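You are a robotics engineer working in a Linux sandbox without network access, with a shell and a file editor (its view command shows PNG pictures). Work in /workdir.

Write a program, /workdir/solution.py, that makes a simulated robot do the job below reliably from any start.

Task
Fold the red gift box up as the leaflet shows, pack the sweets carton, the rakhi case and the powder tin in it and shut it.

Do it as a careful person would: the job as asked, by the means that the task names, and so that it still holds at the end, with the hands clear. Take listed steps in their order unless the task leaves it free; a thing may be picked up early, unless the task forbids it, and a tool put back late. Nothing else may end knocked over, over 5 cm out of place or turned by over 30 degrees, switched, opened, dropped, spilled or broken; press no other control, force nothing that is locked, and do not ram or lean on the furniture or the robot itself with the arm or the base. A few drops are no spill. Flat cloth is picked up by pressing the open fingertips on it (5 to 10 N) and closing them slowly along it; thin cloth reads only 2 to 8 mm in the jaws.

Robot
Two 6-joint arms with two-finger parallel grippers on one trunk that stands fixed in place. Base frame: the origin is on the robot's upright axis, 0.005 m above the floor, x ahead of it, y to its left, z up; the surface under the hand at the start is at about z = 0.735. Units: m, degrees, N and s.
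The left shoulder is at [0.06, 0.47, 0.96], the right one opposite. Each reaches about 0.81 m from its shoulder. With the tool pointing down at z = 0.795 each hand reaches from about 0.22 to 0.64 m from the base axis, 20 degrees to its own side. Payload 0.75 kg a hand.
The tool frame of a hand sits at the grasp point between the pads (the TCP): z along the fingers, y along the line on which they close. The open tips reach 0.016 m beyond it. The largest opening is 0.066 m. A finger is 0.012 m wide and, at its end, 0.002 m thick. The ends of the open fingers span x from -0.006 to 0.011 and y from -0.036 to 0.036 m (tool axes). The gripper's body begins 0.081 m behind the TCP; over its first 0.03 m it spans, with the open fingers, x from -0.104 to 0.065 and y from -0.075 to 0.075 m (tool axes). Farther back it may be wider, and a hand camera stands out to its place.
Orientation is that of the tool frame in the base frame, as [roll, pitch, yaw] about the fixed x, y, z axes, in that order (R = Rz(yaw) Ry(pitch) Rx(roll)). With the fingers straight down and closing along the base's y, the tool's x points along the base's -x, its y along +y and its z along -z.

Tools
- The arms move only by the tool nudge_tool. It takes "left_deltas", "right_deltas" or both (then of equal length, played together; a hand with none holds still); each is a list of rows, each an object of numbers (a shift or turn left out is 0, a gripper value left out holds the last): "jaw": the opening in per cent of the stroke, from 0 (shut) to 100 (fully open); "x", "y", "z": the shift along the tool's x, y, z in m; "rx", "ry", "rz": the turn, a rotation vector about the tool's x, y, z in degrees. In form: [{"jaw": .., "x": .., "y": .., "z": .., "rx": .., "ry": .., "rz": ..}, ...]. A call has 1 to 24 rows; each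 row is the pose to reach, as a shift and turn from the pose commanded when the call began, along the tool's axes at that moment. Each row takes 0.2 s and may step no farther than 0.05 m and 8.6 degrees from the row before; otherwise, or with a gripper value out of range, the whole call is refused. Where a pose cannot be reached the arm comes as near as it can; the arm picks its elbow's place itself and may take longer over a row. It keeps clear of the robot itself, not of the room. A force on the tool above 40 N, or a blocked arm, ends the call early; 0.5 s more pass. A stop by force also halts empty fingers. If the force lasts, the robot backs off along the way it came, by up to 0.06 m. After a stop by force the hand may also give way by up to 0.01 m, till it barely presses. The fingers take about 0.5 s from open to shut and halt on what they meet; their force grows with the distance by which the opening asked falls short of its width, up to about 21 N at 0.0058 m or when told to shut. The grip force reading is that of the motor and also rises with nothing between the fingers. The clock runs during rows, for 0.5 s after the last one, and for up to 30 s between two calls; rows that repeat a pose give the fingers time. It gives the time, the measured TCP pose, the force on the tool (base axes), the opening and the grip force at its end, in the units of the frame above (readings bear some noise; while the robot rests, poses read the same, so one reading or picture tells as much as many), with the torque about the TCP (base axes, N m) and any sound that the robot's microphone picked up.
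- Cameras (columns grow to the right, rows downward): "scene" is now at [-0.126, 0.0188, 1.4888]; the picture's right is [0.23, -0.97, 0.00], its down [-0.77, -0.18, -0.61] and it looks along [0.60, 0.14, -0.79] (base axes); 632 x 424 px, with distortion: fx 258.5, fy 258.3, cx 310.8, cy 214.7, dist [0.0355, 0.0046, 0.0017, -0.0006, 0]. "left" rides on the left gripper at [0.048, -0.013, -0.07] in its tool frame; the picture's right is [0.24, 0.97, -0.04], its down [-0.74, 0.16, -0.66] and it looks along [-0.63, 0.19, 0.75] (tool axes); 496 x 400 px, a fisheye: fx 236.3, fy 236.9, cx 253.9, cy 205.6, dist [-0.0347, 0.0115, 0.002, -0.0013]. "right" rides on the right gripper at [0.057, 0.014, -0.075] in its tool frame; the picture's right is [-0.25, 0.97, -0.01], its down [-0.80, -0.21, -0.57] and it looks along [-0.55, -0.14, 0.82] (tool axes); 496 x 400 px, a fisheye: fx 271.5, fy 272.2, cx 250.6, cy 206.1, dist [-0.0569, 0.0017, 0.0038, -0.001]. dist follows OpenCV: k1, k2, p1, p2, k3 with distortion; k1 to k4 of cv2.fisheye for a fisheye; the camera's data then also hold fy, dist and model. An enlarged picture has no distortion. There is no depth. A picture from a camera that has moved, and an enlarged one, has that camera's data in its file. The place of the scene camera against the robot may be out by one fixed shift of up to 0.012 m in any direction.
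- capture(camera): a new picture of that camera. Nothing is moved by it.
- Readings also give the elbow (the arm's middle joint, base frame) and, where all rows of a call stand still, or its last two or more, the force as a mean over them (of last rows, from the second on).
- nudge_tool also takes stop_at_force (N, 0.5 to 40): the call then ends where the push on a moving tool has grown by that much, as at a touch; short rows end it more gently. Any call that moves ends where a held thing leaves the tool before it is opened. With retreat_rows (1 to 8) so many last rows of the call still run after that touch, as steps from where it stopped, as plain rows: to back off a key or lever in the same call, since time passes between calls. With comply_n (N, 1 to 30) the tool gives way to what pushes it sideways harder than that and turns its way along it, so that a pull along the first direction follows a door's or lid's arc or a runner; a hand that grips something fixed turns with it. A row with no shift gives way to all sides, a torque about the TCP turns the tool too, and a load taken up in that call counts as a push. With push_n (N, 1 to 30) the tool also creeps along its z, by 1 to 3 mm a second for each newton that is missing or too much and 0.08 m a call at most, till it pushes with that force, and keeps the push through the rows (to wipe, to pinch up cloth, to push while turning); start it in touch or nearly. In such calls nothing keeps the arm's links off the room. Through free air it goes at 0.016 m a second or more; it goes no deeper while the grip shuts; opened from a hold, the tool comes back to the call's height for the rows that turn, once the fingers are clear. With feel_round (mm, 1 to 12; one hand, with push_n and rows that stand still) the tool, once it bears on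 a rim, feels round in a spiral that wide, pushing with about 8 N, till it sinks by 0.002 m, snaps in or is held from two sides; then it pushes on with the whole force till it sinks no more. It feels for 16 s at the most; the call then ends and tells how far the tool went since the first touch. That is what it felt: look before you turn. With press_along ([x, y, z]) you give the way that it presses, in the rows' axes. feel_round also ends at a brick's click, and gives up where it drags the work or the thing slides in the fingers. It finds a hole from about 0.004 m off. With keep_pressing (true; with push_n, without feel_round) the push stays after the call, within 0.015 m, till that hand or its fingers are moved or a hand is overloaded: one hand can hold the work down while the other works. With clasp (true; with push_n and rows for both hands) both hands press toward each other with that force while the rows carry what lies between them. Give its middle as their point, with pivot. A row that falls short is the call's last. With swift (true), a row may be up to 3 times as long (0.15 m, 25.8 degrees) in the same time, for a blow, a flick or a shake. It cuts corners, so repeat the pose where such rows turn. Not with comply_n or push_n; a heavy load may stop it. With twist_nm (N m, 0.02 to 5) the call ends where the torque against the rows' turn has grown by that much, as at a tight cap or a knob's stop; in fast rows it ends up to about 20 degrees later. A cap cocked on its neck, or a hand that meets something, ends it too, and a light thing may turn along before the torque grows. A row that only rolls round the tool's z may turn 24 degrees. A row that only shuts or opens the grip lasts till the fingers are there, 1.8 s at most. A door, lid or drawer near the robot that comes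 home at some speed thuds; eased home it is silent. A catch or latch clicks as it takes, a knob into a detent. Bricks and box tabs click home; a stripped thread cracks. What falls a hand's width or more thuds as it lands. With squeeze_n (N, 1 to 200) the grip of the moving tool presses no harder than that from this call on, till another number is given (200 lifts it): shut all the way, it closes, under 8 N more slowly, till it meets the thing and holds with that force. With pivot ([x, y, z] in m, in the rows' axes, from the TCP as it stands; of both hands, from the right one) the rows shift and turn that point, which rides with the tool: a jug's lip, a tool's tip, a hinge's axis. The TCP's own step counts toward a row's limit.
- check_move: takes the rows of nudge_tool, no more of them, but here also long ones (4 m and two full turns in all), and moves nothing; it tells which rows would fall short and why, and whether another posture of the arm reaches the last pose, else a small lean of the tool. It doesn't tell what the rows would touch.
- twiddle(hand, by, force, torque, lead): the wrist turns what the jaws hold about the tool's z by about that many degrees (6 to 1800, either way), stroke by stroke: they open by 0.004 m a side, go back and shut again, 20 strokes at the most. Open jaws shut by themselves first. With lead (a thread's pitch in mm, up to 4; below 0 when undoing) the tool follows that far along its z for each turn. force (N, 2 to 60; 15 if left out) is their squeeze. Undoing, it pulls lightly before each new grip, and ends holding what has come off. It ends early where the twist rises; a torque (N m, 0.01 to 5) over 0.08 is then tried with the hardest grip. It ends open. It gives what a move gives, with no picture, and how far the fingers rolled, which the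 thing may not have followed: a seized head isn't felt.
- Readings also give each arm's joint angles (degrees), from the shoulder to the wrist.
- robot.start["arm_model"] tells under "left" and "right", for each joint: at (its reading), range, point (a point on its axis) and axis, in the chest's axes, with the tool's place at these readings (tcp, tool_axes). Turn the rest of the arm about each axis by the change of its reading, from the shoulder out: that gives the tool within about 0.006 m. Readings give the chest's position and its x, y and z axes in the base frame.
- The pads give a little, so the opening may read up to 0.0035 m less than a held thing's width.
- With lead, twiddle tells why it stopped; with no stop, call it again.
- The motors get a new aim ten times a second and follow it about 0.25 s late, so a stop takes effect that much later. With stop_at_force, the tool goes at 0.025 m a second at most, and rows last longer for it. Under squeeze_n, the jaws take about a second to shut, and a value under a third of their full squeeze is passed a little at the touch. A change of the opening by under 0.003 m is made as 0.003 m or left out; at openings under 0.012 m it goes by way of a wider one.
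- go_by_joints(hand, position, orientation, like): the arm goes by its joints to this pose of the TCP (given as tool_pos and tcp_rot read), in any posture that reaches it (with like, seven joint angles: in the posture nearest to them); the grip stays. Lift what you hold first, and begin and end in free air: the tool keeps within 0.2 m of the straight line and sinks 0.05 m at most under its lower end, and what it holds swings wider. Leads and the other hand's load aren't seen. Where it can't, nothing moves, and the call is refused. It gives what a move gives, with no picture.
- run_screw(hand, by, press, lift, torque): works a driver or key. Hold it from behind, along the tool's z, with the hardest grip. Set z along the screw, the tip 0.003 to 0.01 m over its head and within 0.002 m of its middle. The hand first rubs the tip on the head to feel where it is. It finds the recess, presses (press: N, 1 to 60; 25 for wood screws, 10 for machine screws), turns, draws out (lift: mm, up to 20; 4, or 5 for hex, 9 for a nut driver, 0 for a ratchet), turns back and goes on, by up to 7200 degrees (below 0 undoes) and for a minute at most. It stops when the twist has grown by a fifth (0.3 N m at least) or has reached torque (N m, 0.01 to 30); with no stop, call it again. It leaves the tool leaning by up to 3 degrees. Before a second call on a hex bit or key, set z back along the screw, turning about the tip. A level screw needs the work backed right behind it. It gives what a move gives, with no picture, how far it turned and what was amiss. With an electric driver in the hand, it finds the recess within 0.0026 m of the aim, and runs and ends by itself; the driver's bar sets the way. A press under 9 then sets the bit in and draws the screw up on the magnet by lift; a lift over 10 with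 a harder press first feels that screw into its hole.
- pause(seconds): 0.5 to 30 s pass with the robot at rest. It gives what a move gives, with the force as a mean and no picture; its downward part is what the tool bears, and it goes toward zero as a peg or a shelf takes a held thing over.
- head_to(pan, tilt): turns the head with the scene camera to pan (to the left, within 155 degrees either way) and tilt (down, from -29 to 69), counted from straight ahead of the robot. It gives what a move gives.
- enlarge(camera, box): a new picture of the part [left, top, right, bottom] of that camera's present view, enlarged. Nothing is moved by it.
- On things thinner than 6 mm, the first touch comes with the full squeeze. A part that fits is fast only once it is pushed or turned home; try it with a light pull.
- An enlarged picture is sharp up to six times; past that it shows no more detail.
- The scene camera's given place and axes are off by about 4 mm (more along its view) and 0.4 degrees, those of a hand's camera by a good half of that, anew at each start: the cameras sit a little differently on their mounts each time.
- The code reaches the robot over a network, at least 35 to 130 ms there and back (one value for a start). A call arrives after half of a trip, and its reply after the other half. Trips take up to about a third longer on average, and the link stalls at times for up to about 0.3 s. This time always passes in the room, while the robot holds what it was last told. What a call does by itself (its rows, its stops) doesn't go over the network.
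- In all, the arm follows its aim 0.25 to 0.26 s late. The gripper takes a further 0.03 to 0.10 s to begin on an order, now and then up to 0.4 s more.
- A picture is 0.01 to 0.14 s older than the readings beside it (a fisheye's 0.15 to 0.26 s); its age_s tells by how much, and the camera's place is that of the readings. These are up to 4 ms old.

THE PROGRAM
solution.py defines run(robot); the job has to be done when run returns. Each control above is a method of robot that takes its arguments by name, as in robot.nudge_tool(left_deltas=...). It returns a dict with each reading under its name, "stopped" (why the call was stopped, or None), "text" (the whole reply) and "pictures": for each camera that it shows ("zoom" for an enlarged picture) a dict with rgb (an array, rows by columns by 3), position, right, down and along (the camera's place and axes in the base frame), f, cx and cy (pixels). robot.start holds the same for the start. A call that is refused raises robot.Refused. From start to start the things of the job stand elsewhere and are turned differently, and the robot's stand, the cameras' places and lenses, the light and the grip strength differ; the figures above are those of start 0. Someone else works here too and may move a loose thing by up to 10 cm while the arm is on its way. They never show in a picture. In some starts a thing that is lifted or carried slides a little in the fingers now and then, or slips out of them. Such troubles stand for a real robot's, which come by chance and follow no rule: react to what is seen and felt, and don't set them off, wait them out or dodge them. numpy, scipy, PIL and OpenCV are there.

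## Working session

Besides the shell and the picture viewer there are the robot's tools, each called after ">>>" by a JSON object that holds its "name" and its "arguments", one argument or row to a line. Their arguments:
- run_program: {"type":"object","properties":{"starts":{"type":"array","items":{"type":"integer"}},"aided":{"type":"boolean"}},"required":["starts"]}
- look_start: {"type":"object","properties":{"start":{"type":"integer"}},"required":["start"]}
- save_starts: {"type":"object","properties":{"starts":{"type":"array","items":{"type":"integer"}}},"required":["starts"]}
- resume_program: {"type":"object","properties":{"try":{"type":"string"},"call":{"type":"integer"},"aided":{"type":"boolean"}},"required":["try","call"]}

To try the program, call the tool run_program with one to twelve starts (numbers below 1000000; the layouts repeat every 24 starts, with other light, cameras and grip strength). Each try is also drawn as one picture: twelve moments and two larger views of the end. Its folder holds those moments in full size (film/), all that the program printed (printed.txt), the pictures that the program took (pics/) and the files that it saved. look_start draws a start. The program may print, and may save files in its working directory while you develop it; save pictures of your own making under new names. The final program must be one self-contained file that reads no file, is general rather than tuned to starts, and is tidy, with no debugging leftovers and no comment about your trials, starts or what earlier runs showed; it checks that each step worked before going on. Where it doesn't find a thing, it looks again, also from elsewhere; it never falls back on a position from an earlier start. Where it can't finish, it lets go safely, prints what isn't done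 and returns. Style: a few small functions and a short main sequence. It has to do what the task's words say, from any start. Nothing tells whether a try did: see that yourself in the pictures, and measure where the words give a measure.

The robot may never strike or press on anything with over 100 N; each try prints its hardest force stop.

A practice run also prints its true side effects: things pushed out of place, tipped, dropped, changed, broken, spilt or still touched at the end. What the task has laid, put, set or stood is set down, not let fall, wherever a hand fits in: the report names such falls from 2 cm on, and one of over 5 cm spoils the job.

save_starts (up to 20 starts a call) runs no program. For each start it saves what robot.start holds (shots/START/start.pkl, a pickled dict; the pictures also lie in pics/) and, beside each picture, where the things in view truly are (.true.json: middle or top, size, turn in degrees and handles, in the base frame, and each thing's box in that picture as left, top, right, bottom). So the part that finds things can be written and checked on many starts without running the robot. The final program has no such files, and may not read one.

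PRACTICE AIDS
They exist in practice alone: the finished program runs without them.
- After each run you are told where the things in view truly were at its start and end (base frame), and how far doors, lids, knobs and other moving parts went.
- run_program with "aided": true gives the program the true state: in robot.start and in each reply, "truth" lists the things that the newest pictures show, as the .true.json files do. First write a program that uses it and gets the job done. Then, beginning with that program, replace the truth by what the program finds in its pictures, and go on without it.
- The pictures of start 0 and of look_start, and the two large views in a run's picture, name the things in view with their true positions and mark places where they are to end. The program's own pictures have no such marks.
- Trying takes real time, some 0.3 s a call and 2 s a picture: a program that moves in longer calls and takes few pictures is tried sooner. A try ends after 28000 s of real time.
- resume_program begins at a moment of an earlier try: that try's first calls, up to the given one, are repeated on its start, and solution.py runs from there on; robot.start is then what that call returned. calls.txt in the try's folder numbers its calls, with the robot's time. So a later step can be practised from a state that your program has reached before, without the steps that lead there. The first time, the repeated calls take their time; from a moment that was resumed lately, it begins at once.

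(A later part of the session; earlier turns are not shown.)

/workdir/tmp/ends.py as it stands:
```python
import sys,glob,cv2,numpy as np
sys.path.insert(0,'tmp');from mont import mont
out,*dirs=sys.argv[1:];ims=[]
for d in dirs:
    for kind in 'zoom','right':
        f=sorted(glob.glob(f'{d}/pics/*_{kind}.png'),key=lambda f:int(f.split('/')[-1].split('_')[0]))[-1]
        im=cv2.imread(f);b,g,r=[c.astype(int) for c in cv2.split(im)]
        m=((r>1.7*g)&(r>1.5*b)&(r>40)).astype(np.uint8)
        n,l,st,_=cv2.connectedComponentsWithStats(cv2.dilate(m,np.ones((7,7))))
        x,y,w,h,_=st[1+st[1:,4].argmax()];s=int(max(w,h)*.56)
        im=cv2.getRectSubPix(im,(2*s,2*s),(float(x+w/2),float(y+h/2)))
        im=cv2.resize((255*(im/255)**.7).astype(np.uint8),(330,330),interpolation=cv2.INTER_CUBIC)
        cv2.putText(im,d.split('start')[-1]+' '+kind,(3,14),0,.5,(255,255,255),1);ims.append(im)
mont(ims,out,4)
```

>>> {"name": "run_program", "arguments": {
  "starts": [744,745,746,747,748,749]
}}

```text
start 744: the program ran to its end; ended at 1143 s after 609 calls; force stops 0; side effects: none; picture: runs/132_start744/film.png
truly, at the start (base frame, m): red gift box middle [0.392, -0.141, 0.736], turned -170.0 degrees; sweets carton middle [0.325, 0.17, 0.755], turned 86.0 degrees; red gift box inside top [0.392, -0.143, 0.737], turned -170.0 degrees; rakhi case middle [0.399, 0.114, 0.754], turned 105.0 degrees; powder tin middle [0.504, 0.105, 0.755], turned 9.0 degrees; small project board middle [0.41, 0.135, 0.741], turned 84.0 degrees; red gift box inner wall middle [0.364, 0.013, 0.736], turned to -0.0 degrees (shut 90.0, open 0.0); red gift box wall top middle [0.369, -0.014, 0.736], turned to -0.1 degrees (shut 90.0, open 0.0); red gift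 box right side middle [0.277, -0.162, 0.736], turned to -0.0 degrees (shut 90.0, open 0.0); red gift box front wall middle [0.374, -0.042, 0.736], turned to 0.0 degrees (shut 90.0, open 0.0); red gift box right front ear middle [0.259, -0.062, 0.736], turned to -0.0 degrees (shut 90.0, open 0.0); red gift box right back ear middle [0.295, -0.26, 0.736], turned to 0.0 degrees (shut 90.0, open 0.0); red gift box back wall middle [0.41, -0.241, 0.736], turned to 0.0 degrees (shut 90.0, open 0.0); red gift box left front ear middle [0.489, -0.021, 0.736], turned to 0.0 degrees (shut 90.0, open 0.0); red gift box left side middle [0.507, -0.121, 0.736], turned to 0.1 degrees (shut 90.0, open 0.0); red gift box left back ear middle [0.524, -0.219, 0.736], turned to 0.0 degrees (shut 90.0, open 0.0)
truly, at the end (base frame, m): red gift box middle [0.363, -0.256, 0.736], turned -179.0 degrees; sweets carton middle [0.363, -0.294, 0.747], turned 2.0 degrees; red gift box inside top [0.363, -0.257, 0.737], turned -179.0 degrees; rakhi case middle [0.332, -0.232, 0.746], turned -179.0 degrees; powder tin middle [0.396, -0.229, 0.746], turned 10.0 degrees; red gift box right back ear middle [0.301, -0.33, 0.762], turned to 89.5 degrees (shut 90.0, open 0.0); red gift box back wall middle [0.364, -0.332, 0.762], turned to 87.6 degrees (shut 90.0, open 0.0); red gift box left back ear middle [0.428, -0.327, 0.762], turned to 89.5 degrees (shut 90.0, open 0.0); red gift box lid middle [0.363, -0.262, 0.79], turned to 90.8 degrees (shut 90.0, open 0.0); red gift box right lid wing middle [0.275, -0.259, 0.77], turned to 88.9 degrees (shut 90.0, open 0.0); red gift box right side middle [0.271, -0.258, 0.762], turned to 89.3 degrees (shut 90.0, open 0.0)
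truly, parts that move: red gift box inner wall turns from 90 (shut) to 0 (open) degrees: -0 at the start, -0 to 127.3 on the way, 88.2 at the end; red gift box wall top turns from 90 (shut) to 0 (open) degrees: -0.1 at the start, -4.5 to 92.9 on the way, 91 at the end; red gift box right side turns from 90 (shut) to 0 (open) degrees: -0 at the start, -0 to 143.5 on the way, 89.3 at the end; red gift box front wall turns from 90 (shut) to 0 (open) degrees: 0 at the start, -3.2 to 90.6 on the way, 89.5 at the end; red gift box right front ear turns from 90 (shut) to 0 (open) degrees: -0 at the start, -11.9 to 143 on the way, 89.6 at the end; red gift box right back ear turns from 90 (shut) to 0 (open) degrees: 0 at the start, -11.9 to 143.6 on the way, 89.5 at the end; red gift box back wall turns from 90 (shut) to 0 (open) degrees: 0 at the start, -2.2 to 90.5 on the way, 87.6 at the end; red gift box left front ear turns from 90 (shut) to 0 (open) degrees: 0 at the start, -12.6 to 142.8 on the way, 89.6 at the end
The box is folded, packed and shut.

start 745: the program ran to its end; ended at 1121 s after 595 calls; force stops 0; side effects: none; picture: runs/132_start745/film.png
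truly, at the start (base frame, m): red gift box middle [0.356, -0.074, 0.744], turned 150.0 degrees; sweets carton middle [0.368, 0.365, 0.762], turned -173.0 degrees; red gift box inside top [0.355, -0.075, 0.745], turned 150.0 degrees; rakhi case middle [0.362, 0.275, 0.76], turned -155.0 degrees; powder tin middle [0.373, 0.184, 0.761], turned 105.0 degrees; red gift box front wall middle [0.407, 0.013, 0.744], turned to -0.0 degrees (shut 90.0, open 0.0); red gift box wall top middle [0.421, 0.037, 0.744], turned to -0.0 degrees (shut 90.0, open 0.0); red gift box right front ear middle [0.306, 0.072, 0.744], turned to -0.0 degrees (shut 90.0, open 0.0); red gift box right side middle [0.255, -0.015, 0.744], turned to 0.0 degrees (shut 90.0, open 0.0); red gift box inner wall middle [0.435, 0.061, 0.744], turned to -0.0 degrees (shut 90.0, open 0.0); small project board middle [0.366, 0.289, 0.747], turned 6.0 degrees; red gift box back wall middle [0.305, -0.161, 0.744], turned to -0.0 degrees (shut 90.0, open 0.0); red gift box left front ear middle [0.508, -0.046, 0.744], turned to -0.0 degrees (shut 90.0, open 0.0); red gift box left side middle [0.457, -0.133, 0.744], turned to -0.0 degrees (shut 90.0, open 0.0); red gift box right back ear middle [0.205, -0.102, 0.744], turned to 0.0 degrees (shut 90.0, open 0.0); red gift box left back ear middle [0.406, -0.22, 0.744], turned to 0.0 degrees (shut 90.0, open 0.0)
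truly, at the end (base frame, m): red gift box middle [0.362, -0.202, 0.744], turned -173.0 degrees; sweets carton middle [0.364, -0.238, 0.755], turned -174.0 degrees; red gift box inside top [0.362, -0.203, 0.745], turned -173.0 degrees; rakhi case middle [0.329, -0.178, 0.753], turned -83.0 degrees; powder tin middle [0.393, -0.171, 0.754], turned -158.0 degrees; small project board middle [0.366, 0.289, 0.747], turned 6.0 degrees; red gift box right back ear middle [0.307, -0.282, 0.77], turned to 89.5 degrees (shut 90.0, open 0.0); red gift box back wall middle [0.371, -0.277, 0.77], turned to 87.7 degrees (shut 90.0, open 0.0)
truly, parts that move: red gift box front wall turns from 90 (shut) to 0 (open) degrees: -0 at the start, -3.5 to 90.7 on the way, 89.5 at the end; red gift box wall top turns from 90 (shut) to 0 (open) degrees: -0 at the start, -0.1 to 90 on the way, 88.9 at the end; red gift box right front ear turns from 90 (shut) to 0 (open) degrees: -0 at the start, -9.2 to 142.3 on the way, 89.6 at the end; red gift box right side turns from 90 (shut) to 0 (open) degrees: 0 at the start, 0 to 142.2 on the way, 89.2 at the end; red gift box inner wall turns from 90 (shut) to 0 (open) degrees: -0 at the start, -3.9 to 126.5 on the way, 90.3 at the end; red gift box back wall turns from 90 (shut) to 0 (open) degrees: -0 at the start, -2.1 to 90.5 on the way, 87.7 at the end; red gift box left front ear turns from 90 (shut) to 0 (open) degrees: -0 at the start, -8.4 to 142.8 on the way, 89.6 at the end; red gift box left side turns from 90 (shut) to 0 (open) degrees: -0 at the start, -0 to 141.8 on the way, 89.2 at the end
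The box is folded, packed and shut.

start 746: the program ran to its end; ended at 1089 s after 591 calls; force stops 0; side effects: none; picture: runs/132_start746/film.png
truly, at the start (base frame, m): red gift box middle [0.39, -0.144, 0.749], turned 159.0 degrees; sweets carton middle [0.426, 0.279, 0.768], turned 176.0 degrees; red gift box inside top [0.39, -0.146, 0.75], turned 159.0 degrees; rakhi case middle [0.433, 0.182, 0.766], turned 115.0 degrees; powder tin middle [0.46, 0.099, 0.766], turned 164.0 degrees; small project board middle [0.445, 0.197, 0.753], turned 24.0 degrees; red gift box back wall middle [0.354, -0.238, 0.749], turned to -0.0 degrees (shut 90.0, open 0.0); red gift box left side middle [0.5, -0.186, 0.749], turned to -0.0 degrees (shut 90.0, open 0.0); red gift box right side middle [0.281, -0.103, 0.749], turned to -0.0 degrees (shut 90.0, open 0.0); red gift box front wall middle [0.426, -0.05, 0.749], turned to -0.0 degrees (shut 90.0, open 0.0); red gift box left back ear middle [0.464, -0.279, 0.749], turned to 0.0 degrees (shut 90.0, open 0.0); red gift box right back ear middle [0.246, -0.196, 0.749], turned to 0.0 degrees (shut 90.0, open 0.0); red gift box wall top middle [0.436, -0.024, 0.749], turned to -0.0 degrees (shut 90.0, open 0.0); red gift box lid middle [0.32, -0.329, 0.749], turned to 0.0 degrees (shut 90.0, open 0.0); red gift box left front ear middle [0.536, -0.091, 0.749], turned to -0.0 degrees (shut 90.0, open 0.0); red gift box right front ear middle [0.317, -0.008, 0.749], turned to -0.0 degrees (shut 90.0, open 0.0)
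truly, at the end (base frame, m): red gift box middle [0.347, -0.265, 0.749], turned 179.0 degrees; sweets carton middle [0.347, -0.301, 0.761], turned 179.0 degrees; red gift box inside top [0.347, -0.266, 0.75], turned 179.0 degrees; rakhi case middle [0.317, -0.237, 0.759], turned -2.0 degrees; powder tin middle [0.383, -0.237, 0.759], turned -106.0 degrees; red gift box right back ear middle [0.282, -0.337, 0.775], turned to 89.5 degrees (shut 90.0, open 0.0); red gift box back wall middle [0.346, -0.341, 0.775], turned to 87.7 degrees (shut 90.0, open 0.0); red gift box left back ear middle [0.409, -0.339, 0.775], turned to 89.5 degrees (shut 90.0, open 0.0); red gift box lid middle [0.347, -0.271, 0.802], turned to 91.7 degrees (shut 90.0, open 0.0); red gift box right lid wing middle [0.259, -0.265, 0.782], turned to 89.1 degrees (shut 90.0, open 0.0); red gift box right side middle [0.256, -0.264, 0.775], turned to 89.3 degrees (shut 90.0, open 0.0)
truly, parts that move: red gift box back wall turns from 90 (shut) to 0 (open) degrees: -0 at the start, -2.5 to 90 on the way, 87.7 at the end; red gift box left side turns from 90 (shut) to 0 (open) degrees: -0 at the start, -0 to 141.6 on the way, 89.2 at the end; red gift box right side turns from 90 (shut) to 0 (open) degrees: -0 at the start, -0 to 141.9 on the way, 89.3 at the end; red gift box front wall turns from 90 (shut) to 0 (open) degrees: -0 at the start, -3.2 to 90.6 on the way, 89.5 at the end; red gift box left back ear turns from 90 (shut) to 0 (open) degrees: 0 at the start, -9.1 to 142.9 on the way, 89.5 at the end; red gift box right back ear turns from 90 (shut) to 0 (open) degrees: 0 at the start, -8.5 to 143.2 on the way, 89.5 at the end; red gift box wall top turns from 90 (shut) to 0 (open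) degrees: -0 at the start, -4.1 to 91.5 on the way, 89.9 at the end; red gift box lid turns from 90 (shut) to 0 (open) degrees: 0 at the start, -1.5 to 91.7 on the way, 91.7 at the end
The box is folded, packed and shut.

start 747: the program ran to its end; ended at 1131 s after 590 calls; force stops 0; side effects: none; picture: runs/132_start747/film.png
truly, at the start (base frame, m): red gift box middle [0.373, -0.228, 0.75], turned -167.0 degrees; sweets carton middle [0.387, 0.113, 0.767], turned -72.0 degrees; red gift box inside top [0.373, -0.229, 0.751], turned -167.0 degrees; rakhi case middle [0.481, 0.135, 0.767], turned 13.0 degrees; powder tin middle [0.561, 0.141, 0.768], turned 9.0 degrees; red gift box front wall middle [0.35, -0.13, 0.75], turned to -0.0 degrees (shut 90.0, open 0.0); red gift box wall top middle [0.344, -0.102, 0.75], turned to -0.0 degrees (shut 90.0, open 0.0); red gift box left side middle [0.487, -0.202, 0.75], turned to -0.0 degrees (shut 90.0, open 0.0); red gift box inner wall middle [0.338, -0.075, 0.75], turned to -0.0 degrees (shut 90.0, open 0.0); red gift box left front ear middle [0.464, -0.103, 0.75], turned to -0.0 degrees (shut 90.0, open 0.0); red gift box right side middle [0.259, -0.254, 0.75], turned to -0.0 degrees (shut 90.0, open 0.0); red gift box right front ear middle [0.236, -0.155, 0.75], turned to -0.0 degrees (shut 90.0, open 0.0); red gift box back wall middle [0.395, -0.326, 0.75], turned to -0.0 degrees (shut 90.0, open 0.0); red gift box left back ear middle [0.509, -0.3, 0.75], turned to 0.0 degrees (shut 90.0, open 0.0); small project board middle [0.485, 0.121, 0.753], turned 96.0 degrees; red gift box right back ear middle [0.281, -0.351, 0.75], turned to 0.0 degrees (shut 90.0, open 0.0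)
truly, at the end (base frame, m): red gift box middle [0.347, -0.262, 0.75], turned -179.0 degrees; sweets carton middle [0.348, -0.298, 0.76], turned 1.0 degrees; red gift box inside top [0.347, -0.263, 0.751], turned -179.0 degrees; rakhi case middle [0.317, -0.237, 0.76], turned -90.0 degrees; powder tin middle [0.382, -0.234, 0.761], turned 100.0 degrees; red gift box right back ear middle [0.284, -0.336, 0.776], turned to 89.5 degrees (shut 90.0, open 0.0); red gift box back wall middle [0.348, -0.338, 0.776], turned to 87.7 degrees (shut 90.0, open 0.0); red gift box left back ear middle [0.411, -0.334, 0.776], turned to 89.5 degrees (shut 90.0, open 0.0); red gift box lid middle [0.347, -0.268, 0.802], turned to 92.1 degrees (shut 90.0, open 0.0); red gift box right lid wing middle [0.259, -0.266, 0.782], turned to 89.1 degrees (shut 90.0, open 0.0); red gift box right side middle [0.255, -0.264, 0.776], turned to 89.2 degrees (shut 90.0, open 0.0)
truly, parts that move: red gift box front wall turns from 90 (shut) to 0 (open) degrees: -0 at the start, -0.8 to 90.6 on the way, 89.5 at the end; red gift box wall top turns from 90 (shut) to 0 (open) degrees: -0 at the start, -4.1 to 90.2 on the way, 88.9 at the end; red gift box left side turns from 90 (shut) to 0 (open) degrees: -0 at the start, -0 to 142.3 on the way, 89.2 at the end; red gift box inner wall turns from 90 (shut) to 0 (open) degrees: -0 at the start, -0 to 126.4 on the way, 90.3 at the end; red gift box left front ear turns from 90 (shut) to 0 (open) degrees: -0 at the start, -9.4 to 142.8 on the way, 89.6 at the end; red gift box right side turns from 90 (shut) to 0 (open) degrees: -0 at the start, -0 to 143.9 on the way, 89.2 at the end; red gift box right front ear turns from 90 (shut) to 0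 (open) degrees: -0 at the start, -12.6 to 141.9 on the way, 89.6 at the end; red gift box back wall turns from 90 (shut) to 0 (open) degrees: -0 at the start, -2.2 to 90.5 on the way, 87.7 at the end
The box is folded, packed and shut.

start 748: the program ran to its end; ended at 1259 s after 674 calls; force stops 0; side effects: none; picture: runs/132_start748/film.png
truly, at the start (base frame, m): red gift box middle [0.362, -0.171, 0.747], turned -176.0 degrees; sweets carton middle [0.493, 0.121, 0.764], turned -141.0 degrees; red gift box inside top [0.362, -0.172, 0.748], turned -176.0 degrees; rakhi case middle [0.394, 0.128, 0.764], turned 72.0 degrees; powder tin middle [0.327, 0.168, 0.764], turned 132.0 degrees; red gift box front wall middle [0.356, -0.07, 0.747], turned to -0.0 degrees (shut 90.0, open 0.0); red gift box left side middle [0.479, -0.163, 0.747], turned to -0.0 degrees (shut 90.0, open 0.0); red gift box wall top middle [0.354, -0.042, 0.747], turned to -0.0 degrees (shut 90.0, open 0.0); red gift box back wall middle [0.368, -0.271, 0.747], turned to -0.0 degrees (shut 90.0, open 0.0); red gift box left front ear middle [0.472, -0.062, 0.747], turned to -0.0 degrees (shut 90.0, open 0.0); small project board middle [0.4, 0.146, 0.75], turned -105.0 degrees; red gift box right side middle [0.245, -0.178, 0.747], turned to -0.0 degrees (shut 90.0, open 0.0); red gift box inner wall middle [0.352, -0.014, 0.747], turned to -0.0 degrees (shut 90.0, open 0.0); red gift box left back ear middle [0.485, -0.263, 0.747], turned to 0.0 degrees (shut 90.0, open 0.0); red gift box right front ear middle [0.239, -0.077, 0.747], turned to -0.0 degrees (shut 90.0, open 0.0); red gift box right back ear middle [0.252, -0.278, 0.747], turned to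 0.0 degrees (shut 90.0, open 0.0)
truly, at the end (base frame, m): red gift box middle [0.351, -0.264, 0.747], turned -179.0 degrees; sweets carton middle [0.349, -0.3, 0.758], turned 0.0 degrees; red gift box inside top [0.351, -0.265, 0.748], turned -179.0 degrees; rakhi case middle [0.319, -0.242, 0.758], turned 1.0 degrees; powder tin middle [0.385, -0.238, 0.758], turned -137.0 degrees; red gift box right back ear middle [0.288, -0.337, 0.773], turned to 89.9 degrees (shut 90.0, open 0.0); red gift box back wall middle [0.352, -0.339, 0.773], turned to 88.0 degrees (shut 90.0, open 0.0); red gift box left back ear middle [0.415, -0.335, 0.773], turned to 89.9 degrees (shut 90.0, open 0.0); red gift box lid middle [0.351, -0.269, 0.798], turned to 92.5 degrees (shut 90.0, open 0.0); red gift box right lid wing middle [0.263, -0.267, 0.778], turned to 89.3 degrees (shut 90.0, open 0.0); red gift box right side middle [0.259, -0.265, 0.773], turned to 89.3 degrees (shut 90.0, open 0.0)
truly, parts that move: red gift box front wall turns from 90 (shut) to 0 (open) degrees: -0 at the start, -2.4 to 90.6 on the way, 89.5 at the end; red gift box left side turns from 90 (shut) to 0 (open) degrees: -0 at the start, -0 to 142.5 on the way, 89.3 at the end; red gift box wall top turns from 90 (shut) to 0 (open) degrees: -0 at the start, -4.2 to 88.7 on the way, 87.8 at the end; red gift box back wall turns from 90 (shut) to 0 (open) degrees: -0 at the start, -2.4 to 89.1 on the way, 88 at the end; red gift box left front ear turns from 90 (shut) to 0 (open) degrees: -0 at the start, -9.9 to 143.3 on the way, 89.6 at the end; red gift box right side turns from 90 (shut) to 0 (open) degrees: -0 at the start, -0 to 141.8 on the way, 89.3 at the end; red gift box inner wall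 turns from 90 (shut) to 0 (open) degrees: -0 at the start, -3.4 to 126 on the way, 91.4 at the end; red gift box left back ear turns from 90 (shut) to 0 (open) degrees: 0 at the start, -9.9 to 142.4 on the way, 89.9 at the end
The box is folded, packed and shut.

start 749: the program ran to its end; ended at 1337 s after 733 calls; force stops 0; side effects: none; picture: runs/132_start749/film.png
truly, at the start (base frame, m): red gift box middle [0.456, -0.101, 0.742], turned -160.0 degrees; sweets carton middle [0.316, 0.284, 0.759], turned 86.0 degrees; red gift box inside top [0.457, -0.102, 0.743], turned -160.0 degrees; rakhi case middle [0.424, 0.261, 0.758], turned 84.0 degrees; powder tin middle [0.492, 0.231, 0.759], turned 166.0 degrees; small project board middle [0.418, 0.271, 0.745], turned 81.0 degrees; red gift box right front ear middle [0.312, -0.046, 0.742], turned to -0.0 degrees (shut 90.0, open 0.0); red gift box right side middle [0.346, -0.141, 0.742], turned to -0.0 degrees (shut 90.0, open 0.0); red gift box front wall middle [0.421, -0.006, 0.742], turned to -0.0 degrees (shut 90.0, open 0.0); red gift box wall top middle [0.412, 0.02, 0.742], turned to -0.0 degrees (shut 90.0, open 0.0); red gift box inner wall middle [0.402, 0.046, 0.742], turned to -0.0 degrees (shut 90.0, open 0.0); red gift box right back ear middle [0.381, -0.235, 0.742], turned to 0.0 degrees (shut 90.0, open 0.0); red gift box back wall middle [0.491, -0.195, 0.742], turned to -0.0 degrees (shut 90.0, open 0.0); red gift box left front ear middle [0.531, 0.035, 0.742], turned to -0.0 degrees (shut 90.0, open 0.0); red gift box left side middle [0.566, -0.061, 0.742], turned to -0.0 degrees (shut 90.0, open 0.0); red gift box right lid wing middle [0.425, -0.327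, 0.742], turned to 0.0 degrees (shut 90.0, open 0.0)
truly, at the end (base frame, m): red gift box middle [0.441, -0.228, 0.742], turned 176.0 degrees; sweets carton middle [0.44, -0.265, 0.753], turned 176.0 degrees; red gift box inside top [0.441, -0.229, 0.743], turned 176.0 degrees; rakhi case middle [0.414, -0.196, 0.752], turned 85.0 degrees; powder tin middle [0.48, -0.201, 0.752], turned 75.0 degrees; red gift box right back ear middle [0.372, -0.296, 0.768], turned to 89.5 degrees (shut 90.0, open 0.0); red gift box back wall middle [0.436, -0.303, 0.768], turned to 87.7 degrees (shut 90.0, open 0.0); small project board middle [0.418, 0.271, 0.745], turned 81.0 degrees
truly, parts that move: red gift box right front ear turns from 90 (shut) to 0 (open) degrees: -0 at the start, -1.9 to 142.5 on the way, 89.6 at the end; red gift box right side turns from 90 (shut) to 0 (open) degrees: -0 at the start, -0 to 138.2 on the way, 89.3 at the end; red gift box front wall turns from 90 (shut) to 0 (open) degrees: -0 at the start, -2.6 to 90.7 on the way, 89.5 at the end; red gift box wall top turns from 90 (shut) to 0 (open) degrees: -0 at the start, -4.3 to 91.2 on the way, 89.9 at the end; red gift box inner wall turns from 90 (shut) to 0 (open) degrees: -0 at the start, -0 to 126.3 on the way, 89.3 at the end; red gift box right back ear turns from 90 (shut) to 0 (open) degrees: 0 at the start, -1.8 to 142.9 on the way, 89.5 at the end; red gift box back wall turns from 90 (shut) to 0 (open) degrees: -0 at the start, -2.3 to 87.7 on the way, 87.7 at the end; red gift box left front ear turns from 90 (shut) to 0 (open) degrees: -0 at the start, -5.6 to 141.3 on the way, 89.6 at the end
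The box is folded, packed and shut.
```

>>> {"name": "run_program", "arguments": {
  "starts": [750,751,752,753,754,755]
}}

```text
start 750: the program ran to its end; ended at 1195 s after 650 calls; force stops 0; side effects: none; picture: runs/133_start750/film.png
truly, at the start (base frame, m): red gift box middle [0.384, -0.212, 0.733], turned 138.0 degrees; sweets carton middle [0.593, 0.073, 0.751], turned 70.0 degrees; red gift box inside top [0.383, -0.212, 0.734], turned 138.0 degrees; rakhi case middle [0.523, 0.11, 0.751], turned -126.0 degrees; powder tin middle [0.441, 0.155, 0.751], turned -73.0 degrees; red gift box front wall middle [0.451, -0.136, 0.733], turned to -0.0 degrees (shut 90.0, open 0.0); red gift box wall top middle [0.47, -0.115, 0.733], turned to -0.0 degrees (shut 90.0, open 0.0); red gift box right side middle [0.296, -0.134, 0.733], turned to 0.0 degrees (shut 90.0, open 0.0); red gift box right front ear middle [0.364, -0.058, 0.733], turned to -0.0 degrees (shut 90.0, open 0.0); red gift box inner wall middle [0.488, -0.094, 0.733], turned to -0.0 degrees (shut 90.0, open 0.0); red gift box back wall middle [0.317, -0.287, 0.733], turned to -0.0 degrees (shut 90.0, open 0.0); red gift box left side middle [0.471, -0.29, 0.733], turned to -0.0 degrees (shut 90.0, open 0.0); red gift box left front ear middle [0.538, -0.214, 0.733], turned to -0.0 degrees (shut 90.0, open 0.0); red gift box right back ear middle [0.23, -0.209, 0.733], turned to 0.0 degrees (shut 90.0, open 0.0); red gift box left back ear middle [0.404, -0.364, 0.733], turned to 0.0 degrees (shut 90.0, open 0.0); red gift box lid middle [0.252, -0.359, 0.733], turned to 0.0 degrees (shut 90.0, open 0.0)
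truly, at the end (base frame, m): red gift box middle [0.359, -0.252, 0.733], turned -177.0 degrees; sweets carton middle [0.359, -0.288, 0.744], turned -176.0 degrees; red gift box inside top [0.359, -0.253, 0.734], turned -177.0 degrees; rakhi case middle [0.326, -0.227, 0.744], turned 94.0 degrees; powder tin middle [0.395, -0.223, 0.744], turned 20.0 degrees; red gift box right back ear middle [0.3, -0.328, 0.759], turned to 90.5 degrees (shut 90.0, open 0.0); red gift box back wall middle [0.364, -0.327, 0.759], turned to 88.4 degrees (shut 90.0, open 0.0); red gift box left back ear middle [0.427, -0.32, 0.759], turned to 90.5 degrees (shut 90.0, open 0.0); red gift box right lid wing middle [0.272, -0.259, 0.764], turned to 89.0 degrees (shut 90.0, open 0.0); red gift box lid middle [0.36, -0.257, 0.784], turned to 92.5 degrees (shut 90.0, open 0.0); red gift box right side middle [0.268, -0.258, 0.759], turned to 89.3 degrees (shut 90.0, open 0.0)
truly, parts that move: red gift box front wall turns from 90 (shut) to 0 (open) degrees: -0 at the start, -4.4 to 90.6 on the way, 89.5 at the end; red gift box wall top turns from 90 (shut) to 0 (open) degrees: -0 at the start, -0.2 to 89.5 on the way, 88.2 at the end; red gift box right side turns from 90 (shut) to 0 (open) degrees: 0 at the start, 0 to 142.9 on the way, 89.3 at the end; red gift box right front ear turns from 90 (shut) to 0 (open) degrees: -0 at the start, -10.7 to 142.5 on the way, 89.6 at the end; red gift box inner wall turns from 90 (shut) to 0 (open) degrees: -0 at the start, -6.8 to 128.3 on the way, 91 at the end; red gift box back wall turns from 90 (shut) to 0 (open) degrees: -0 at the start, -2.4 to 90.5 on the way, 88.4 at the end; red gift box left side turns from 90 (shut) to 0 (open)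 degrees: -0 at the start, -0 to 144.8 on the way, 89.3 at the end; red gift box left front ear turns from 90 (shut) to 0 (open) degrees: -0 at the start, -14.5 to 142.9 on the way, 89.6 at the end
The box is folded, packed and shut.

start 751: the program ran to its end; ended at 1148 s after 614 calls; force stops 0; side effects: none; picture: runs/133_start751/film.png
truly, at the start (base frame, m): red gift box middle [0.375, -0.298, 0.74], turned -165.0 degrees; sweets carton middle [0.41, 0.031, 0.757], turned -66.0 degrees; red gift box inside top [0.375, -0.299, 0.741], turned -165.0 degrees; rakhi case middle [0.503, -0.005, 0.757], turned 169.0 degrees; powder tin middle [0.579, -0.024, 0.758], turned 164.0 degrees; red gift box left back ear middle [0.514, -0.364, 0.74], turned to 0.0 degrees (shut 90.0, open 0.0); red gift box back wall middle [0.401, -0.395, 0.74], turned to -0.0 degrees (shut 90.0, open 0.0); red gift box left side middle [0.488, -0.267, 0.74], turned to -0.0 degrees (shut 90.0, open 0.0); red gift box left lid wing middle [0.532, -0.464, 0.74], turned to 0.0 degrees (shut 90.0, open 0.0); gift box leaflet middle [0.711, -0.398, 0.872], turned -95.0 degrees; red gift box lid middle [0.427, -0.489, 0.74], turned to 0.0 degrees (shut 90.0, open 0.0); red gift box right back ear middle [0.288, -0.425, 0.74], turned to 0.0 degrees (shut 90.0, open 0.0); red gift box left front ear middle [0.461, -0.169, 0.74], turned to -0.0 degrees (shut 90.0, open 0.0); red gift box front wall middle [0.348, -0.201, 0.74], turned to -0.0 degrees (shut 90.0, open 0.0); red gift box lid flap middle [0.451, -0.578, 0.74], turned to 0.0 degrees (shut 90.0, open 0.0); red gift box right side middle [0.262, -0.329, 0.74], turned to 0.0 degrees (shut 90.0,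 open 0.0)
truly, at the end (base frame, m): red gift box middle [0.354, -0.26, 0.74], turned 179.0 degrees; sweets carton middle [0.351, -0.297, 0.75], turned -1.0 degrees; red gift box inside top [0.354, -0.261, 0.741], turned 179.0 degrees; rakhi case middle [0.323, -0.231, 0.75], turned 179.0 degrees; powder tin middle [0.389, -0.235, 0.751], turned 27.0 degrees; red gift box right back ear middle [0.289, -0.331, 0.766], turned to 89.5 degrees (shut 90.0, open 0.0); red gift box back wall middle [0.353, -0.336, 0.766], turned to 87.8 degrees (shut 90.0, open 0.0); red gift box left back ear middle [0.416, -0.334, 0.766], turned to 89.5 degrees (shut 90.0, open 0.0); red gift box lid middle [0.354, -0.266, 0.793], turned to 91.5 degrees (shut 90.0, open 0.0); red gift box right lid wing middle [0.266, -0.26, 0.773], turned to 88.0 degrees (shut 90.0, open 0.0); red gift box right side middle [0.263, -0.258, 0.766], turned to 89.4 degrees (shut 90.0, open 0.0)
truly, parts that move: red gift box left back ear turns from 90 (shut) to 0 (open) degrees: 0 at the start, -8.7 to 142.3 on the way, 89.5 at the end; red gift box back wall turns from 90 (shut) to 0 (open) degrees: -0 at the start, -2.3 to 90.4 on the way, 87.8 at the end; red gift box left side turns from 90 (shut) to 0 (open) degrees: -0 at the start, -0 to 142 on the way, 89.3 at the end; red gift box left lid wing turns from 90 (shut) to 0 (open) degrees: 0 at the start, 0 to 146.3 on the way, 88 at the end; red gift box lid turns from 90 (shut) to 0 (open) degrees: 0 at the start, -0.9 to 91.5 on the way, 91.5 at the end; red gift box right back ear turns from 90 (shut) to 0 (open) degrees: 0 at the start, -7.1 to 142.2 on the way, 89.5 at the end; red gift box left front ear turns from 90 (shut) to 0 (open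) degrees: -0 at the start, -8.7 to 141.6 on the way, 89.6 at the end; red gift box front wall turns from 90 (shut) to 0 (open) degrees: -0 at the start, -4.3 to 91.5 on the way, 89.5 at the end
The box is folded, packed and shut.

start 752: the program ran to its end; ended at 1162 s after 626 calls; force stops 0; side effects: none; picture: runs/133_start752/film.png
truly, at the start (base frame, m): red gift box middle [0.395, -0.198, 0.748], turned 165.0 degrees; sweets carton middle [0.522, 0.153, 0.766], turned 173.0 degrees; red gift box inside top [0.394, -0.199, 0.749], turned 165.0 degrees; rakhi case middle [0.484, 0.073, 0.766], turned 62.0 degrees; powder tin middle [0.455, 0.012, 0.767], turned 75.0 degrees; red gift box back wall middle [0.369, -0.296, 0.748], turned to 0.0 degrees (shut 90.0, open 0.0); red gift box right side middle [0.281, -0.169, 0.748], turned to -0.0 degrees (shut 90.0, open 0.0); red gift box left side middle [0.508, -0.227, 0.748], turned to 0.0 degrees (shut 90.0, open 0.0); small project board middle [0.491, 0.072, 0.753], turned -25.0 degrees; red gift box front wall middle [0.42, -0.101, 0.748], turned to -0.0 degrees (shut 90.0, open 0.0); red gift box right back ear middle [0.257, -0.266, 0.748], turned to 0.0 degrees (shut 90.0, open 0.0); red gift box left back ear middle [0.483, -0.324, 0.748], turned to 0.0 degrees (shut 90.0, open 0.0); red gift box wall top middle [0.427, -0.073, 0.748], turned to -0.0 degrees (shut 90.0, open 0.0); red gift box right front ear middle [0.307, -0.071, 0.748], turned to -0.0 degrees (shut 90.0, open 0.0); red gift box lid middle [0.345, -0.389, 0.748], turned to -0.1 degrees (shut 90.0, open 0.0); red gift box inner wall middle [0.434, -0.046, 0.748], turned to -0.0 degrees (shut 90.0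, open 0.0)
truly, at the end (base frame, m): red gift box middle [0.344, -0.264, 0.748], turned 179.0 degrees; sweets carton middle [0.343, -0.302, 0.759], turned -1.0 degrees; red gift box inside top [0.344, -0.266, 0.749], turned 179.0 degrees; rakhi case middle [0.314, -0.239, 0.758], turned -1.0 degrees; powder tin middle [0.38, -0.238, 0.759], turned 117.0 degrees; red gift box right back ear middle [0.28, -0.336, 0.774], turned to 89.5 degrees (shut 90.0, open 0.0); red gift box back wall middle [0.343, -0.34, 0.774], turned to 87.6 degrees (shut 90.0, open 0.0); red gift box left back ear middle [0.407, -0.337, 0.774], turned to 89.5 degrees (shut 90.0, open 0.0); red gift box lid middle [0.344, -0.27, 0.801], turned to 91.4 degrees (shut 90.0, open 0.0); red gift box right lid wing middle [0.256, -0.265, 0.781], turned to 88.7 degrees (shut 90.0, open 0.0); red gift box right side middle [0.253, -0.263, 0.774], turned to 89.3 degrees (shut 90.0, open 0.0)
truly, parts that move: red gift box back wall turns from 90 (shut) to 0 (open) degrees: 0 at the start, -2.5 to 89.2 on the way, 87.6 at the end; red gift box right side turns from 90 (shut) to 0 (open) degrees: -0 at the start, -0 to 138.9 on the way, 89.3 at the end; red gift box left side turns from 90 (shut) to 0 (open) degrees: 0 at the start, 0 to 142.7 on the way, 89.2 at the end; red gift box front wall turns from 90 (shut) to 0 (open) degrees: -0 at the start, -1.5 to 90.6 on the way, 89.5 at the end; red gift box right back ear turns from 90 (shut) to 0 (open) degrees: 0 at the start, -2.9 to 143.1 on the way, 89.5 at the end; red gift box left back ear turns from 90 (shut) to 0 (open) degrees: 0 at the start, -10.2 to 142 on the way, 89.5 at the end; red gift box wall top turns from 90 (shut) to 0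 (open) degrees: -0 at the start, -4.2 to 91.3 on the way, 90.3 at the end; red gift box right front ear turns from 90 (shut) to 0 (open) degrees: -0 at the start, -2.9 to 143.2 on the way, 89.6 at the end
The box is folded, packed and shut.

start 753: the program ran to its end; ended at 1196 s after 645 calls; force stops 2, the hardest at 50 N; side effects: none; picture: runs/133_start753/film.png
truly, at the start (base frame, m): red gift box middle [0.404, -0.358, 0.746], turned 167.0 degrees; sweets carton middle [0.528, 0.078, 0.764], turned 127.0 degrees; red gift box inside top [0.404, -0.359, 0.747], turned 167.0 degrees; rakhi case middle [0.475, 0.009, 0.763], turned -14.0 degrees; powder tin middle [0.44, -0.053, 0.764], turned -19.0 degrees; red gift box left side middle [0.518, -0.383, 0.746], turned to -0.0 degrees (shut 90.0, open 0.0); red gift box front wall middle [0.426, -0.259, 0.746], turned to -0.0 degrees (shut 90.0, open 0.0); red gift box back wall middle [0.382, -0.456, 0.746], turned to -0.0 degrees (shut 90.0, open 0.0); red gift box wall top middle [0.432, -0.232, 0.746], turned to -0.0 degrees (shut 90.0, open 0.0); red gift box right side middle [0.289, -0.332, 0.746], turned to -0.0 degrees (shut 90.0, open 0.0); red gift box left front ear middle [0.54, -0.284, 0.746], turned to -0.0 degrees (shut 90.0, open 0.0); red gift box left back ear middle [0.496, -0.481, 0.746], turned to 0.0 degrees (shut 90.0, open 0.0); red gift box inner wall middle [0.438, -0.204, 0.746], turned to -0.0 degrees (shut 90.0, open 0.0); red gift box right front ear middle [0.312, -0.233, 0.746], turned to -0.0 degrees (shut 90.0, open 0.0); red gift box right back ear middle [0.268, -0.43, 0.746], turned to 0.0 degrees (shut 90.0, open 0.0); red gift box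 lid middle [0.361, -0.551, 0.746], turned to 0.0 degrees (shut 90.0, open 0.0)
truly, at the end (base frame, m): red gift box middle [0.368, -0.249, 0.746], turned -175.0 degrees; sweets carton middle [0.369, -0.287, 0.756], turned 5.0 degrees; red gift box inside top [0.368, -0.25, 0.747], turned -175.0 degrees; rakhi case middle [0.333, -0.223, 0.755], turned 8.0 degrees; powder tin middle [0.395, -0.225, 0.757], turned 32.0 degrees; red gift box right back ear middle [0.312, -0.327, 0.772], turned to 89.5 degrees (shut 90.0, open 0.0); red gift box back wall middle [0.375, -0.325, 0.772], turned to 87.6 degrees (shut 90.0, open 0.0); red gift box right lid wing middle [0.281, -0.259, 0.779], turned to 88.0 degrees (shut 90.0, open 0.0); red gift box left back ear middle [0.438, -0.316, 0.772], turned to 89.5 degrees (shut 90.0, open 0.0); red gift box right side middle [0.277, -0.258, 0.772], turned to 89.3 degrees (shut 90.0, open 0.0); red gift box lid middle [0.369, -0.255, 0.799], turned to 91.3 degrees (shut 90.0, open 0.0)
truly, parts that move: red gift box left side turns from 90 (shut) to 0 (open) degrees: -0 at the start, -0 to 143.6 on the way, 89.3 at the end; red gift box front wall turns from 90 (shut) to 0 (open) degrees: -0 at the start, -2 to 91.7 on the way, 89.5 at the end; red gift box back wall turns from 90 (shut) to 0 (open) degrees: -0 at the start, -2 to 90.4 on the way, 87.6 at the end; red gift box wall top turns from 90 (shut) to 0 (open) degrees: -0 at the start, -5.9 to 91.9 on the way, 90.7 at the end; red gift box right side turns from 90 (shut) to 0 (open) degrees: -0 at the start, -0 to 140.8 on the way, 89.3 at the end; red gift box left front ear turns from 90 (shut) to 0 (open) degrees: -0 at the start, -12.1 to 142.6 on the way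, 89.6 at the end; red gift box left back ear turns from 90 (shut) to 0 (open) degrees: 0 at the start, -12.1 to 141.4 on the way, 89.5 at the end; red gift box inner wall turns from 90 (shut) to 0 (open) degrees: -0 at the start, -12.7 to 108 on the way, 88.5 at the end
The box is folded, packed and shut.

start 754: the program ran to its end; ended at 1120 s after 611 calls; force stops 0; side effects: none; picture: runs/133_start754/film.png
truly, at the start (base frame, m): red gift box middle [0.421, -0.148, 0.747], turned 169.0 degrees; sweets carton middle [0.375, 0.169, 0.766], turned 19.0 degrees; red gift box inside top [0.421, -0.149, 0.748], turned 169.0 degrees; rakhi case middle [0.344, 0.253, 0.765], turned -124.0 degrees; powder tin middle [0.402, 0.34, 0.766], turned 52.0 degrees; red gift box right front ear middle [0.326, -0.026, 0.747], turned to -0.0 degrees (shut 90.0, open 0.0); small project board middle [0.372, 0.255, 0.751], turned 173.0 degrees; red gift box front wall middle [0.44, -0.049, 0.747], turned to -0.0 degrees (shut 90.0, open 0.0); red gift box wall top middle [0.446, -0.021, 0.747], turned to -0.0 degrees (shut 90.0, open 0.0); red gift box inner wall middle [0.451, 0.006, 0.747], turned to -0.0 degrees (shut 90.0, open 0.0); red gift box right side middle [0.306, -0.126, 0.747], turned to -0.0 degrees (shut 90.0, open 0.0); red gift box left front ear middle [0.555, -0.07, 0.747], turned to -0.0 degrees (shut 90.0, open 0.0); red gift box right back ear middle [0.288, -0.224, 0.747], turned to 0.0 degrees (shut 90.0, open 0.0); red gift box back wall middle [0.403, -0.247, 0.747], turned to -0.0 degrees (shut 90.0, open 0.0); red gift box left side middle [0.536, -0.17, 0.747], turned to -0.0 degrees (shut 90.0, open 0.0); red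 gift box left back ear middle [0.517, -0.268, 0.747], turned to 0.0 degrees (shut 90.0, open 0.0)
truly, at the end (base frame, m): red gift box middle [0.36, -0.246, 0.747], turned -177.0 degrees; sweets carton middle [0.363, -0.281, 0.758], turned -176.0 degrees; red gift box inside top [0.36, -0.248, 0.748], turned -177.0 degrees; rakhi case middle [0.327, -0.222, 0.758], turned -87.0 degrees; powder tin middle [0.395, -0.219, 0.759], turned -35.0 degrees; red gift box right back ear middle [0.3, -0.322, 0.773], turned to 89.5 degrees (shut 90.0, open 0.0); red gift box back wall middle [0.364, -0.322, 0.773], turned to 87.7 degrees (shut 90.0, open 0.0); red gift box left back ear middle [0.427, -0.315, 0.773], turned to 89.5 degrees (shut 90.0, open 0.0); small project board middle [0.372, 0.255, 0.751], turned 173.0 degrees; red gift box right lid wing middle [0.272, -0.253, 0.779], turned to 89.1 degrees (shut 90.0, open 0.0); red gift box lid middle [0.36, -0.252, 0.799], turned to 92.7 degrees (shut 90.0, open 0.0); red gift box right side middle [0.268, -0.252, 0.773], turned to 89.3 degrees (shut 90.0, open 0.0)
truly, parts that move: red gift box right front ear turns from 90 (shut) to 0 (open) degrees: -0 at the start, -10.1 to 143.1 on the way, 89.6 at the end; red gift box front wall turns from 90 (shut) to 0 (open) degrees: -0 at the start, -4.1 to 90.6 on the way, 89.5 at the end; red gift box wall top turns from 90 (shut) to 0 (open) degrees: -0 at the start, -4.1 to 92.1 on the way, 90.1 at the end; red gift box inner wall turns from 90 (shut) to 0 (open) degrees: -0 at the start, -0 to 127.4 on the way, 89.1 at the end; red gift box right side turns from 90 (shut) to 0 (open) degrees: -0 at the start, -0 to 142.6 on the way, 89.3 at the end; red gift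 box left front ear turns from 90 (shut) to 0 (open) degrees: -0 at the start, -9.5 to 142.7 on the way, 89.6 at the end; red gift box right back ear turns from 90 (shut) to 0 (open) degrees: 0 at the start, -10.1 to 143.4 on the way, 89.5 at the end; red gift box back wall turns from 90 (shut) to 0 (open) degrees: -0 at the start, -2.2 to 90.2 on the way, 87.7 at the end
The box is folded, packed and shut.

start 755: the program ran to its end; ended at 1273 s after 677 calls; force stops 0; side effects: none; picture: runs/133_start755/film.png
truly, at the start (base frame, m): red gift box middle [0.451, -0.261, 0.744], turned 173.0 degrees; sweets carton middle [0.429, 0.033, 0.763], turned 103.0 degrees; red gift box inside top [0.451, -0.263, 0.745], turned 173.0 degrees; rakhi case middle [0.51, 0.068, 0.761], turned -8.0 degrees; powder tin middle [0.581, 0.034, 0.762], turned 107.0 degrees; red gift box right side middle [0.334, -0.248, 0.744], turned to -0.0 degrees (shut 90.0, open 0.0); small project board middle [0.518, 0.046, 0.748], turned 102.0 degrees; red gift box right front ear middle [0.347, -0.147, 0.744], turned to -0.0 degrees (shut 90.0, open 0.0); red gift box front wall middle [0.462, -0.161, 0.744], turned to -0.0 degrees (shut 90.0, open 0.0); red gift box right back ear middle [0.323, -0.347, 0.744], turned to 0.0 degrees (shut 90.0, open 0.0); red gift box inner wall middle [0.469, -0.105, 0.744], turned to -0.0 degrees (shut 90.0, open 0.0); red gift box wall top middle [0.466, -0.133, 0.744], turned to -0.0 degrees (shut 90.0, open 0.0); red gift box back wall middle [0.439, -0.361, 0.744], turned to -0.0 degrees (shut 90.0, open 0.0); red gift box left side middle [0.567, -0.275, 0.744], turned to -0.0 degrees (shut 90.0, open 0.0);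 red gift box right lid wing middle [0.32, -0.449, 0.744], turned to 0.0 degrees (shut 90.0, open 0.0); red gift box left front ear middle [0.579, -0.174, 0.744], turned to -0.0 degrees (shut 90.0, open 0.0)
truly, at the end (base frame, m): red gift box middle [0.387, -0.249, 0.744], turned -176.0 degrees; sweets carton middle [0.391, -0.285, 0.755], turned -176.0 degrees; red gift box inside top [0.388, -0.25, 0.745], turned -176.0 degrees; rakhi case middle [0.353, -0.226, 0.753], turned 94.0 degrees; powder tin middle [0.42, -0.221, 0.754], turned 67.0 degrees; red gift box right back ear middle [0.329, -0.325, 0.77], turned to 89.5 degrees (shut 90.0, open 0.0); red gift box back wall middle [0.392, -0.325, 0.77], turned to 87.7 degrees (shut 90.0, open 0.0); red gift box right lid wing middle [0.3, -0.257, 0.776], turned to 88.8 degrees (shut 90.0, open 0.0); red gift box left back ear middle [0.456, -0.317, 0.77], turned to 89.5 degrees (shut 90.0, open 0.0); red gift box right side middle [0.296, -0.255, 0.77], turned to 89.3 degrees (shut 90.0, open 0.0); red gift box lid middle [0.388, -0.255, 0.796], turned to 92.4 degrees (shut 90.0, open 0.0)
truly, parts that move: red gift box right side turns from 90 (shut) to 0 (open) degrees: -0 at the start, -0 to 145 on the way, 89.3 at the end; red gift box right front ear turns from 90 (shut) to 0 (open) degrees: -0 at the start, -16.6 to 142.1 on the way, 89.6 at the end; red gift box front wall turns from 90 (shut) to 0 (open) degrees: -0 at the start, -1.5 to 90.6 on the way, 89.5 at the end; red gift box right back ear turns from 90 (shut) to 0 (open) degrees: 0 at the start, -16.6 to 143 on the way, 89.5 at the end; red gift box inner wall turns from 90 (shut) to 0 (open) degrees: -0 at the start, -0 to 126.6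 on the way, 89.1 at the end; red gift box wall top turns from 90 (shut) to 0 (open) degrees: -0 at the start, -4.2 to 91.4 on the way, 90.1 at the end; red gift box back wall turns from 90 (shut) to 0 (open) degrees: -0 at the start, -2.2 to 90.5 on the way, 87.7 at the end; red gift box left side turns from 90 (shut) to 0 (open) degrees: -0 at the start, -0 to 144.9 on the way, 89.2 at the end
The box is folded, packed and shut.
```

```bash
cd /workdir; for d in runs/132_* runs/133_*; do echo "$d" $(grep go_by $d/calls.txt | cut -d' ' -f1); done; python3 tmp/ends.py tmp/e132.png runs/132_*; python3 tmp/ends.py tmp/e133.png runs/133_*
```

```text
runs/132_start744 1 2 609
runs/132_start745 1 2 155 156 595
runs/132_start746 1 2 591
runs/132_start747 1 2 136 590
runs/132_start748 1 2 674
runs/132_start749 1 2 66 67 84 85 229 568 569 675 733
runs/133_start750 1 2 650
runs/133_start751 1 2 614
runs/133_start752 1 2 95 126 626
runs/133_start753 1 2 63 64 82 83 346 349 512 645
runs/133_start754 1 2 611
runs/133_start755 1 2 92 93 188 189 207 208 677
```

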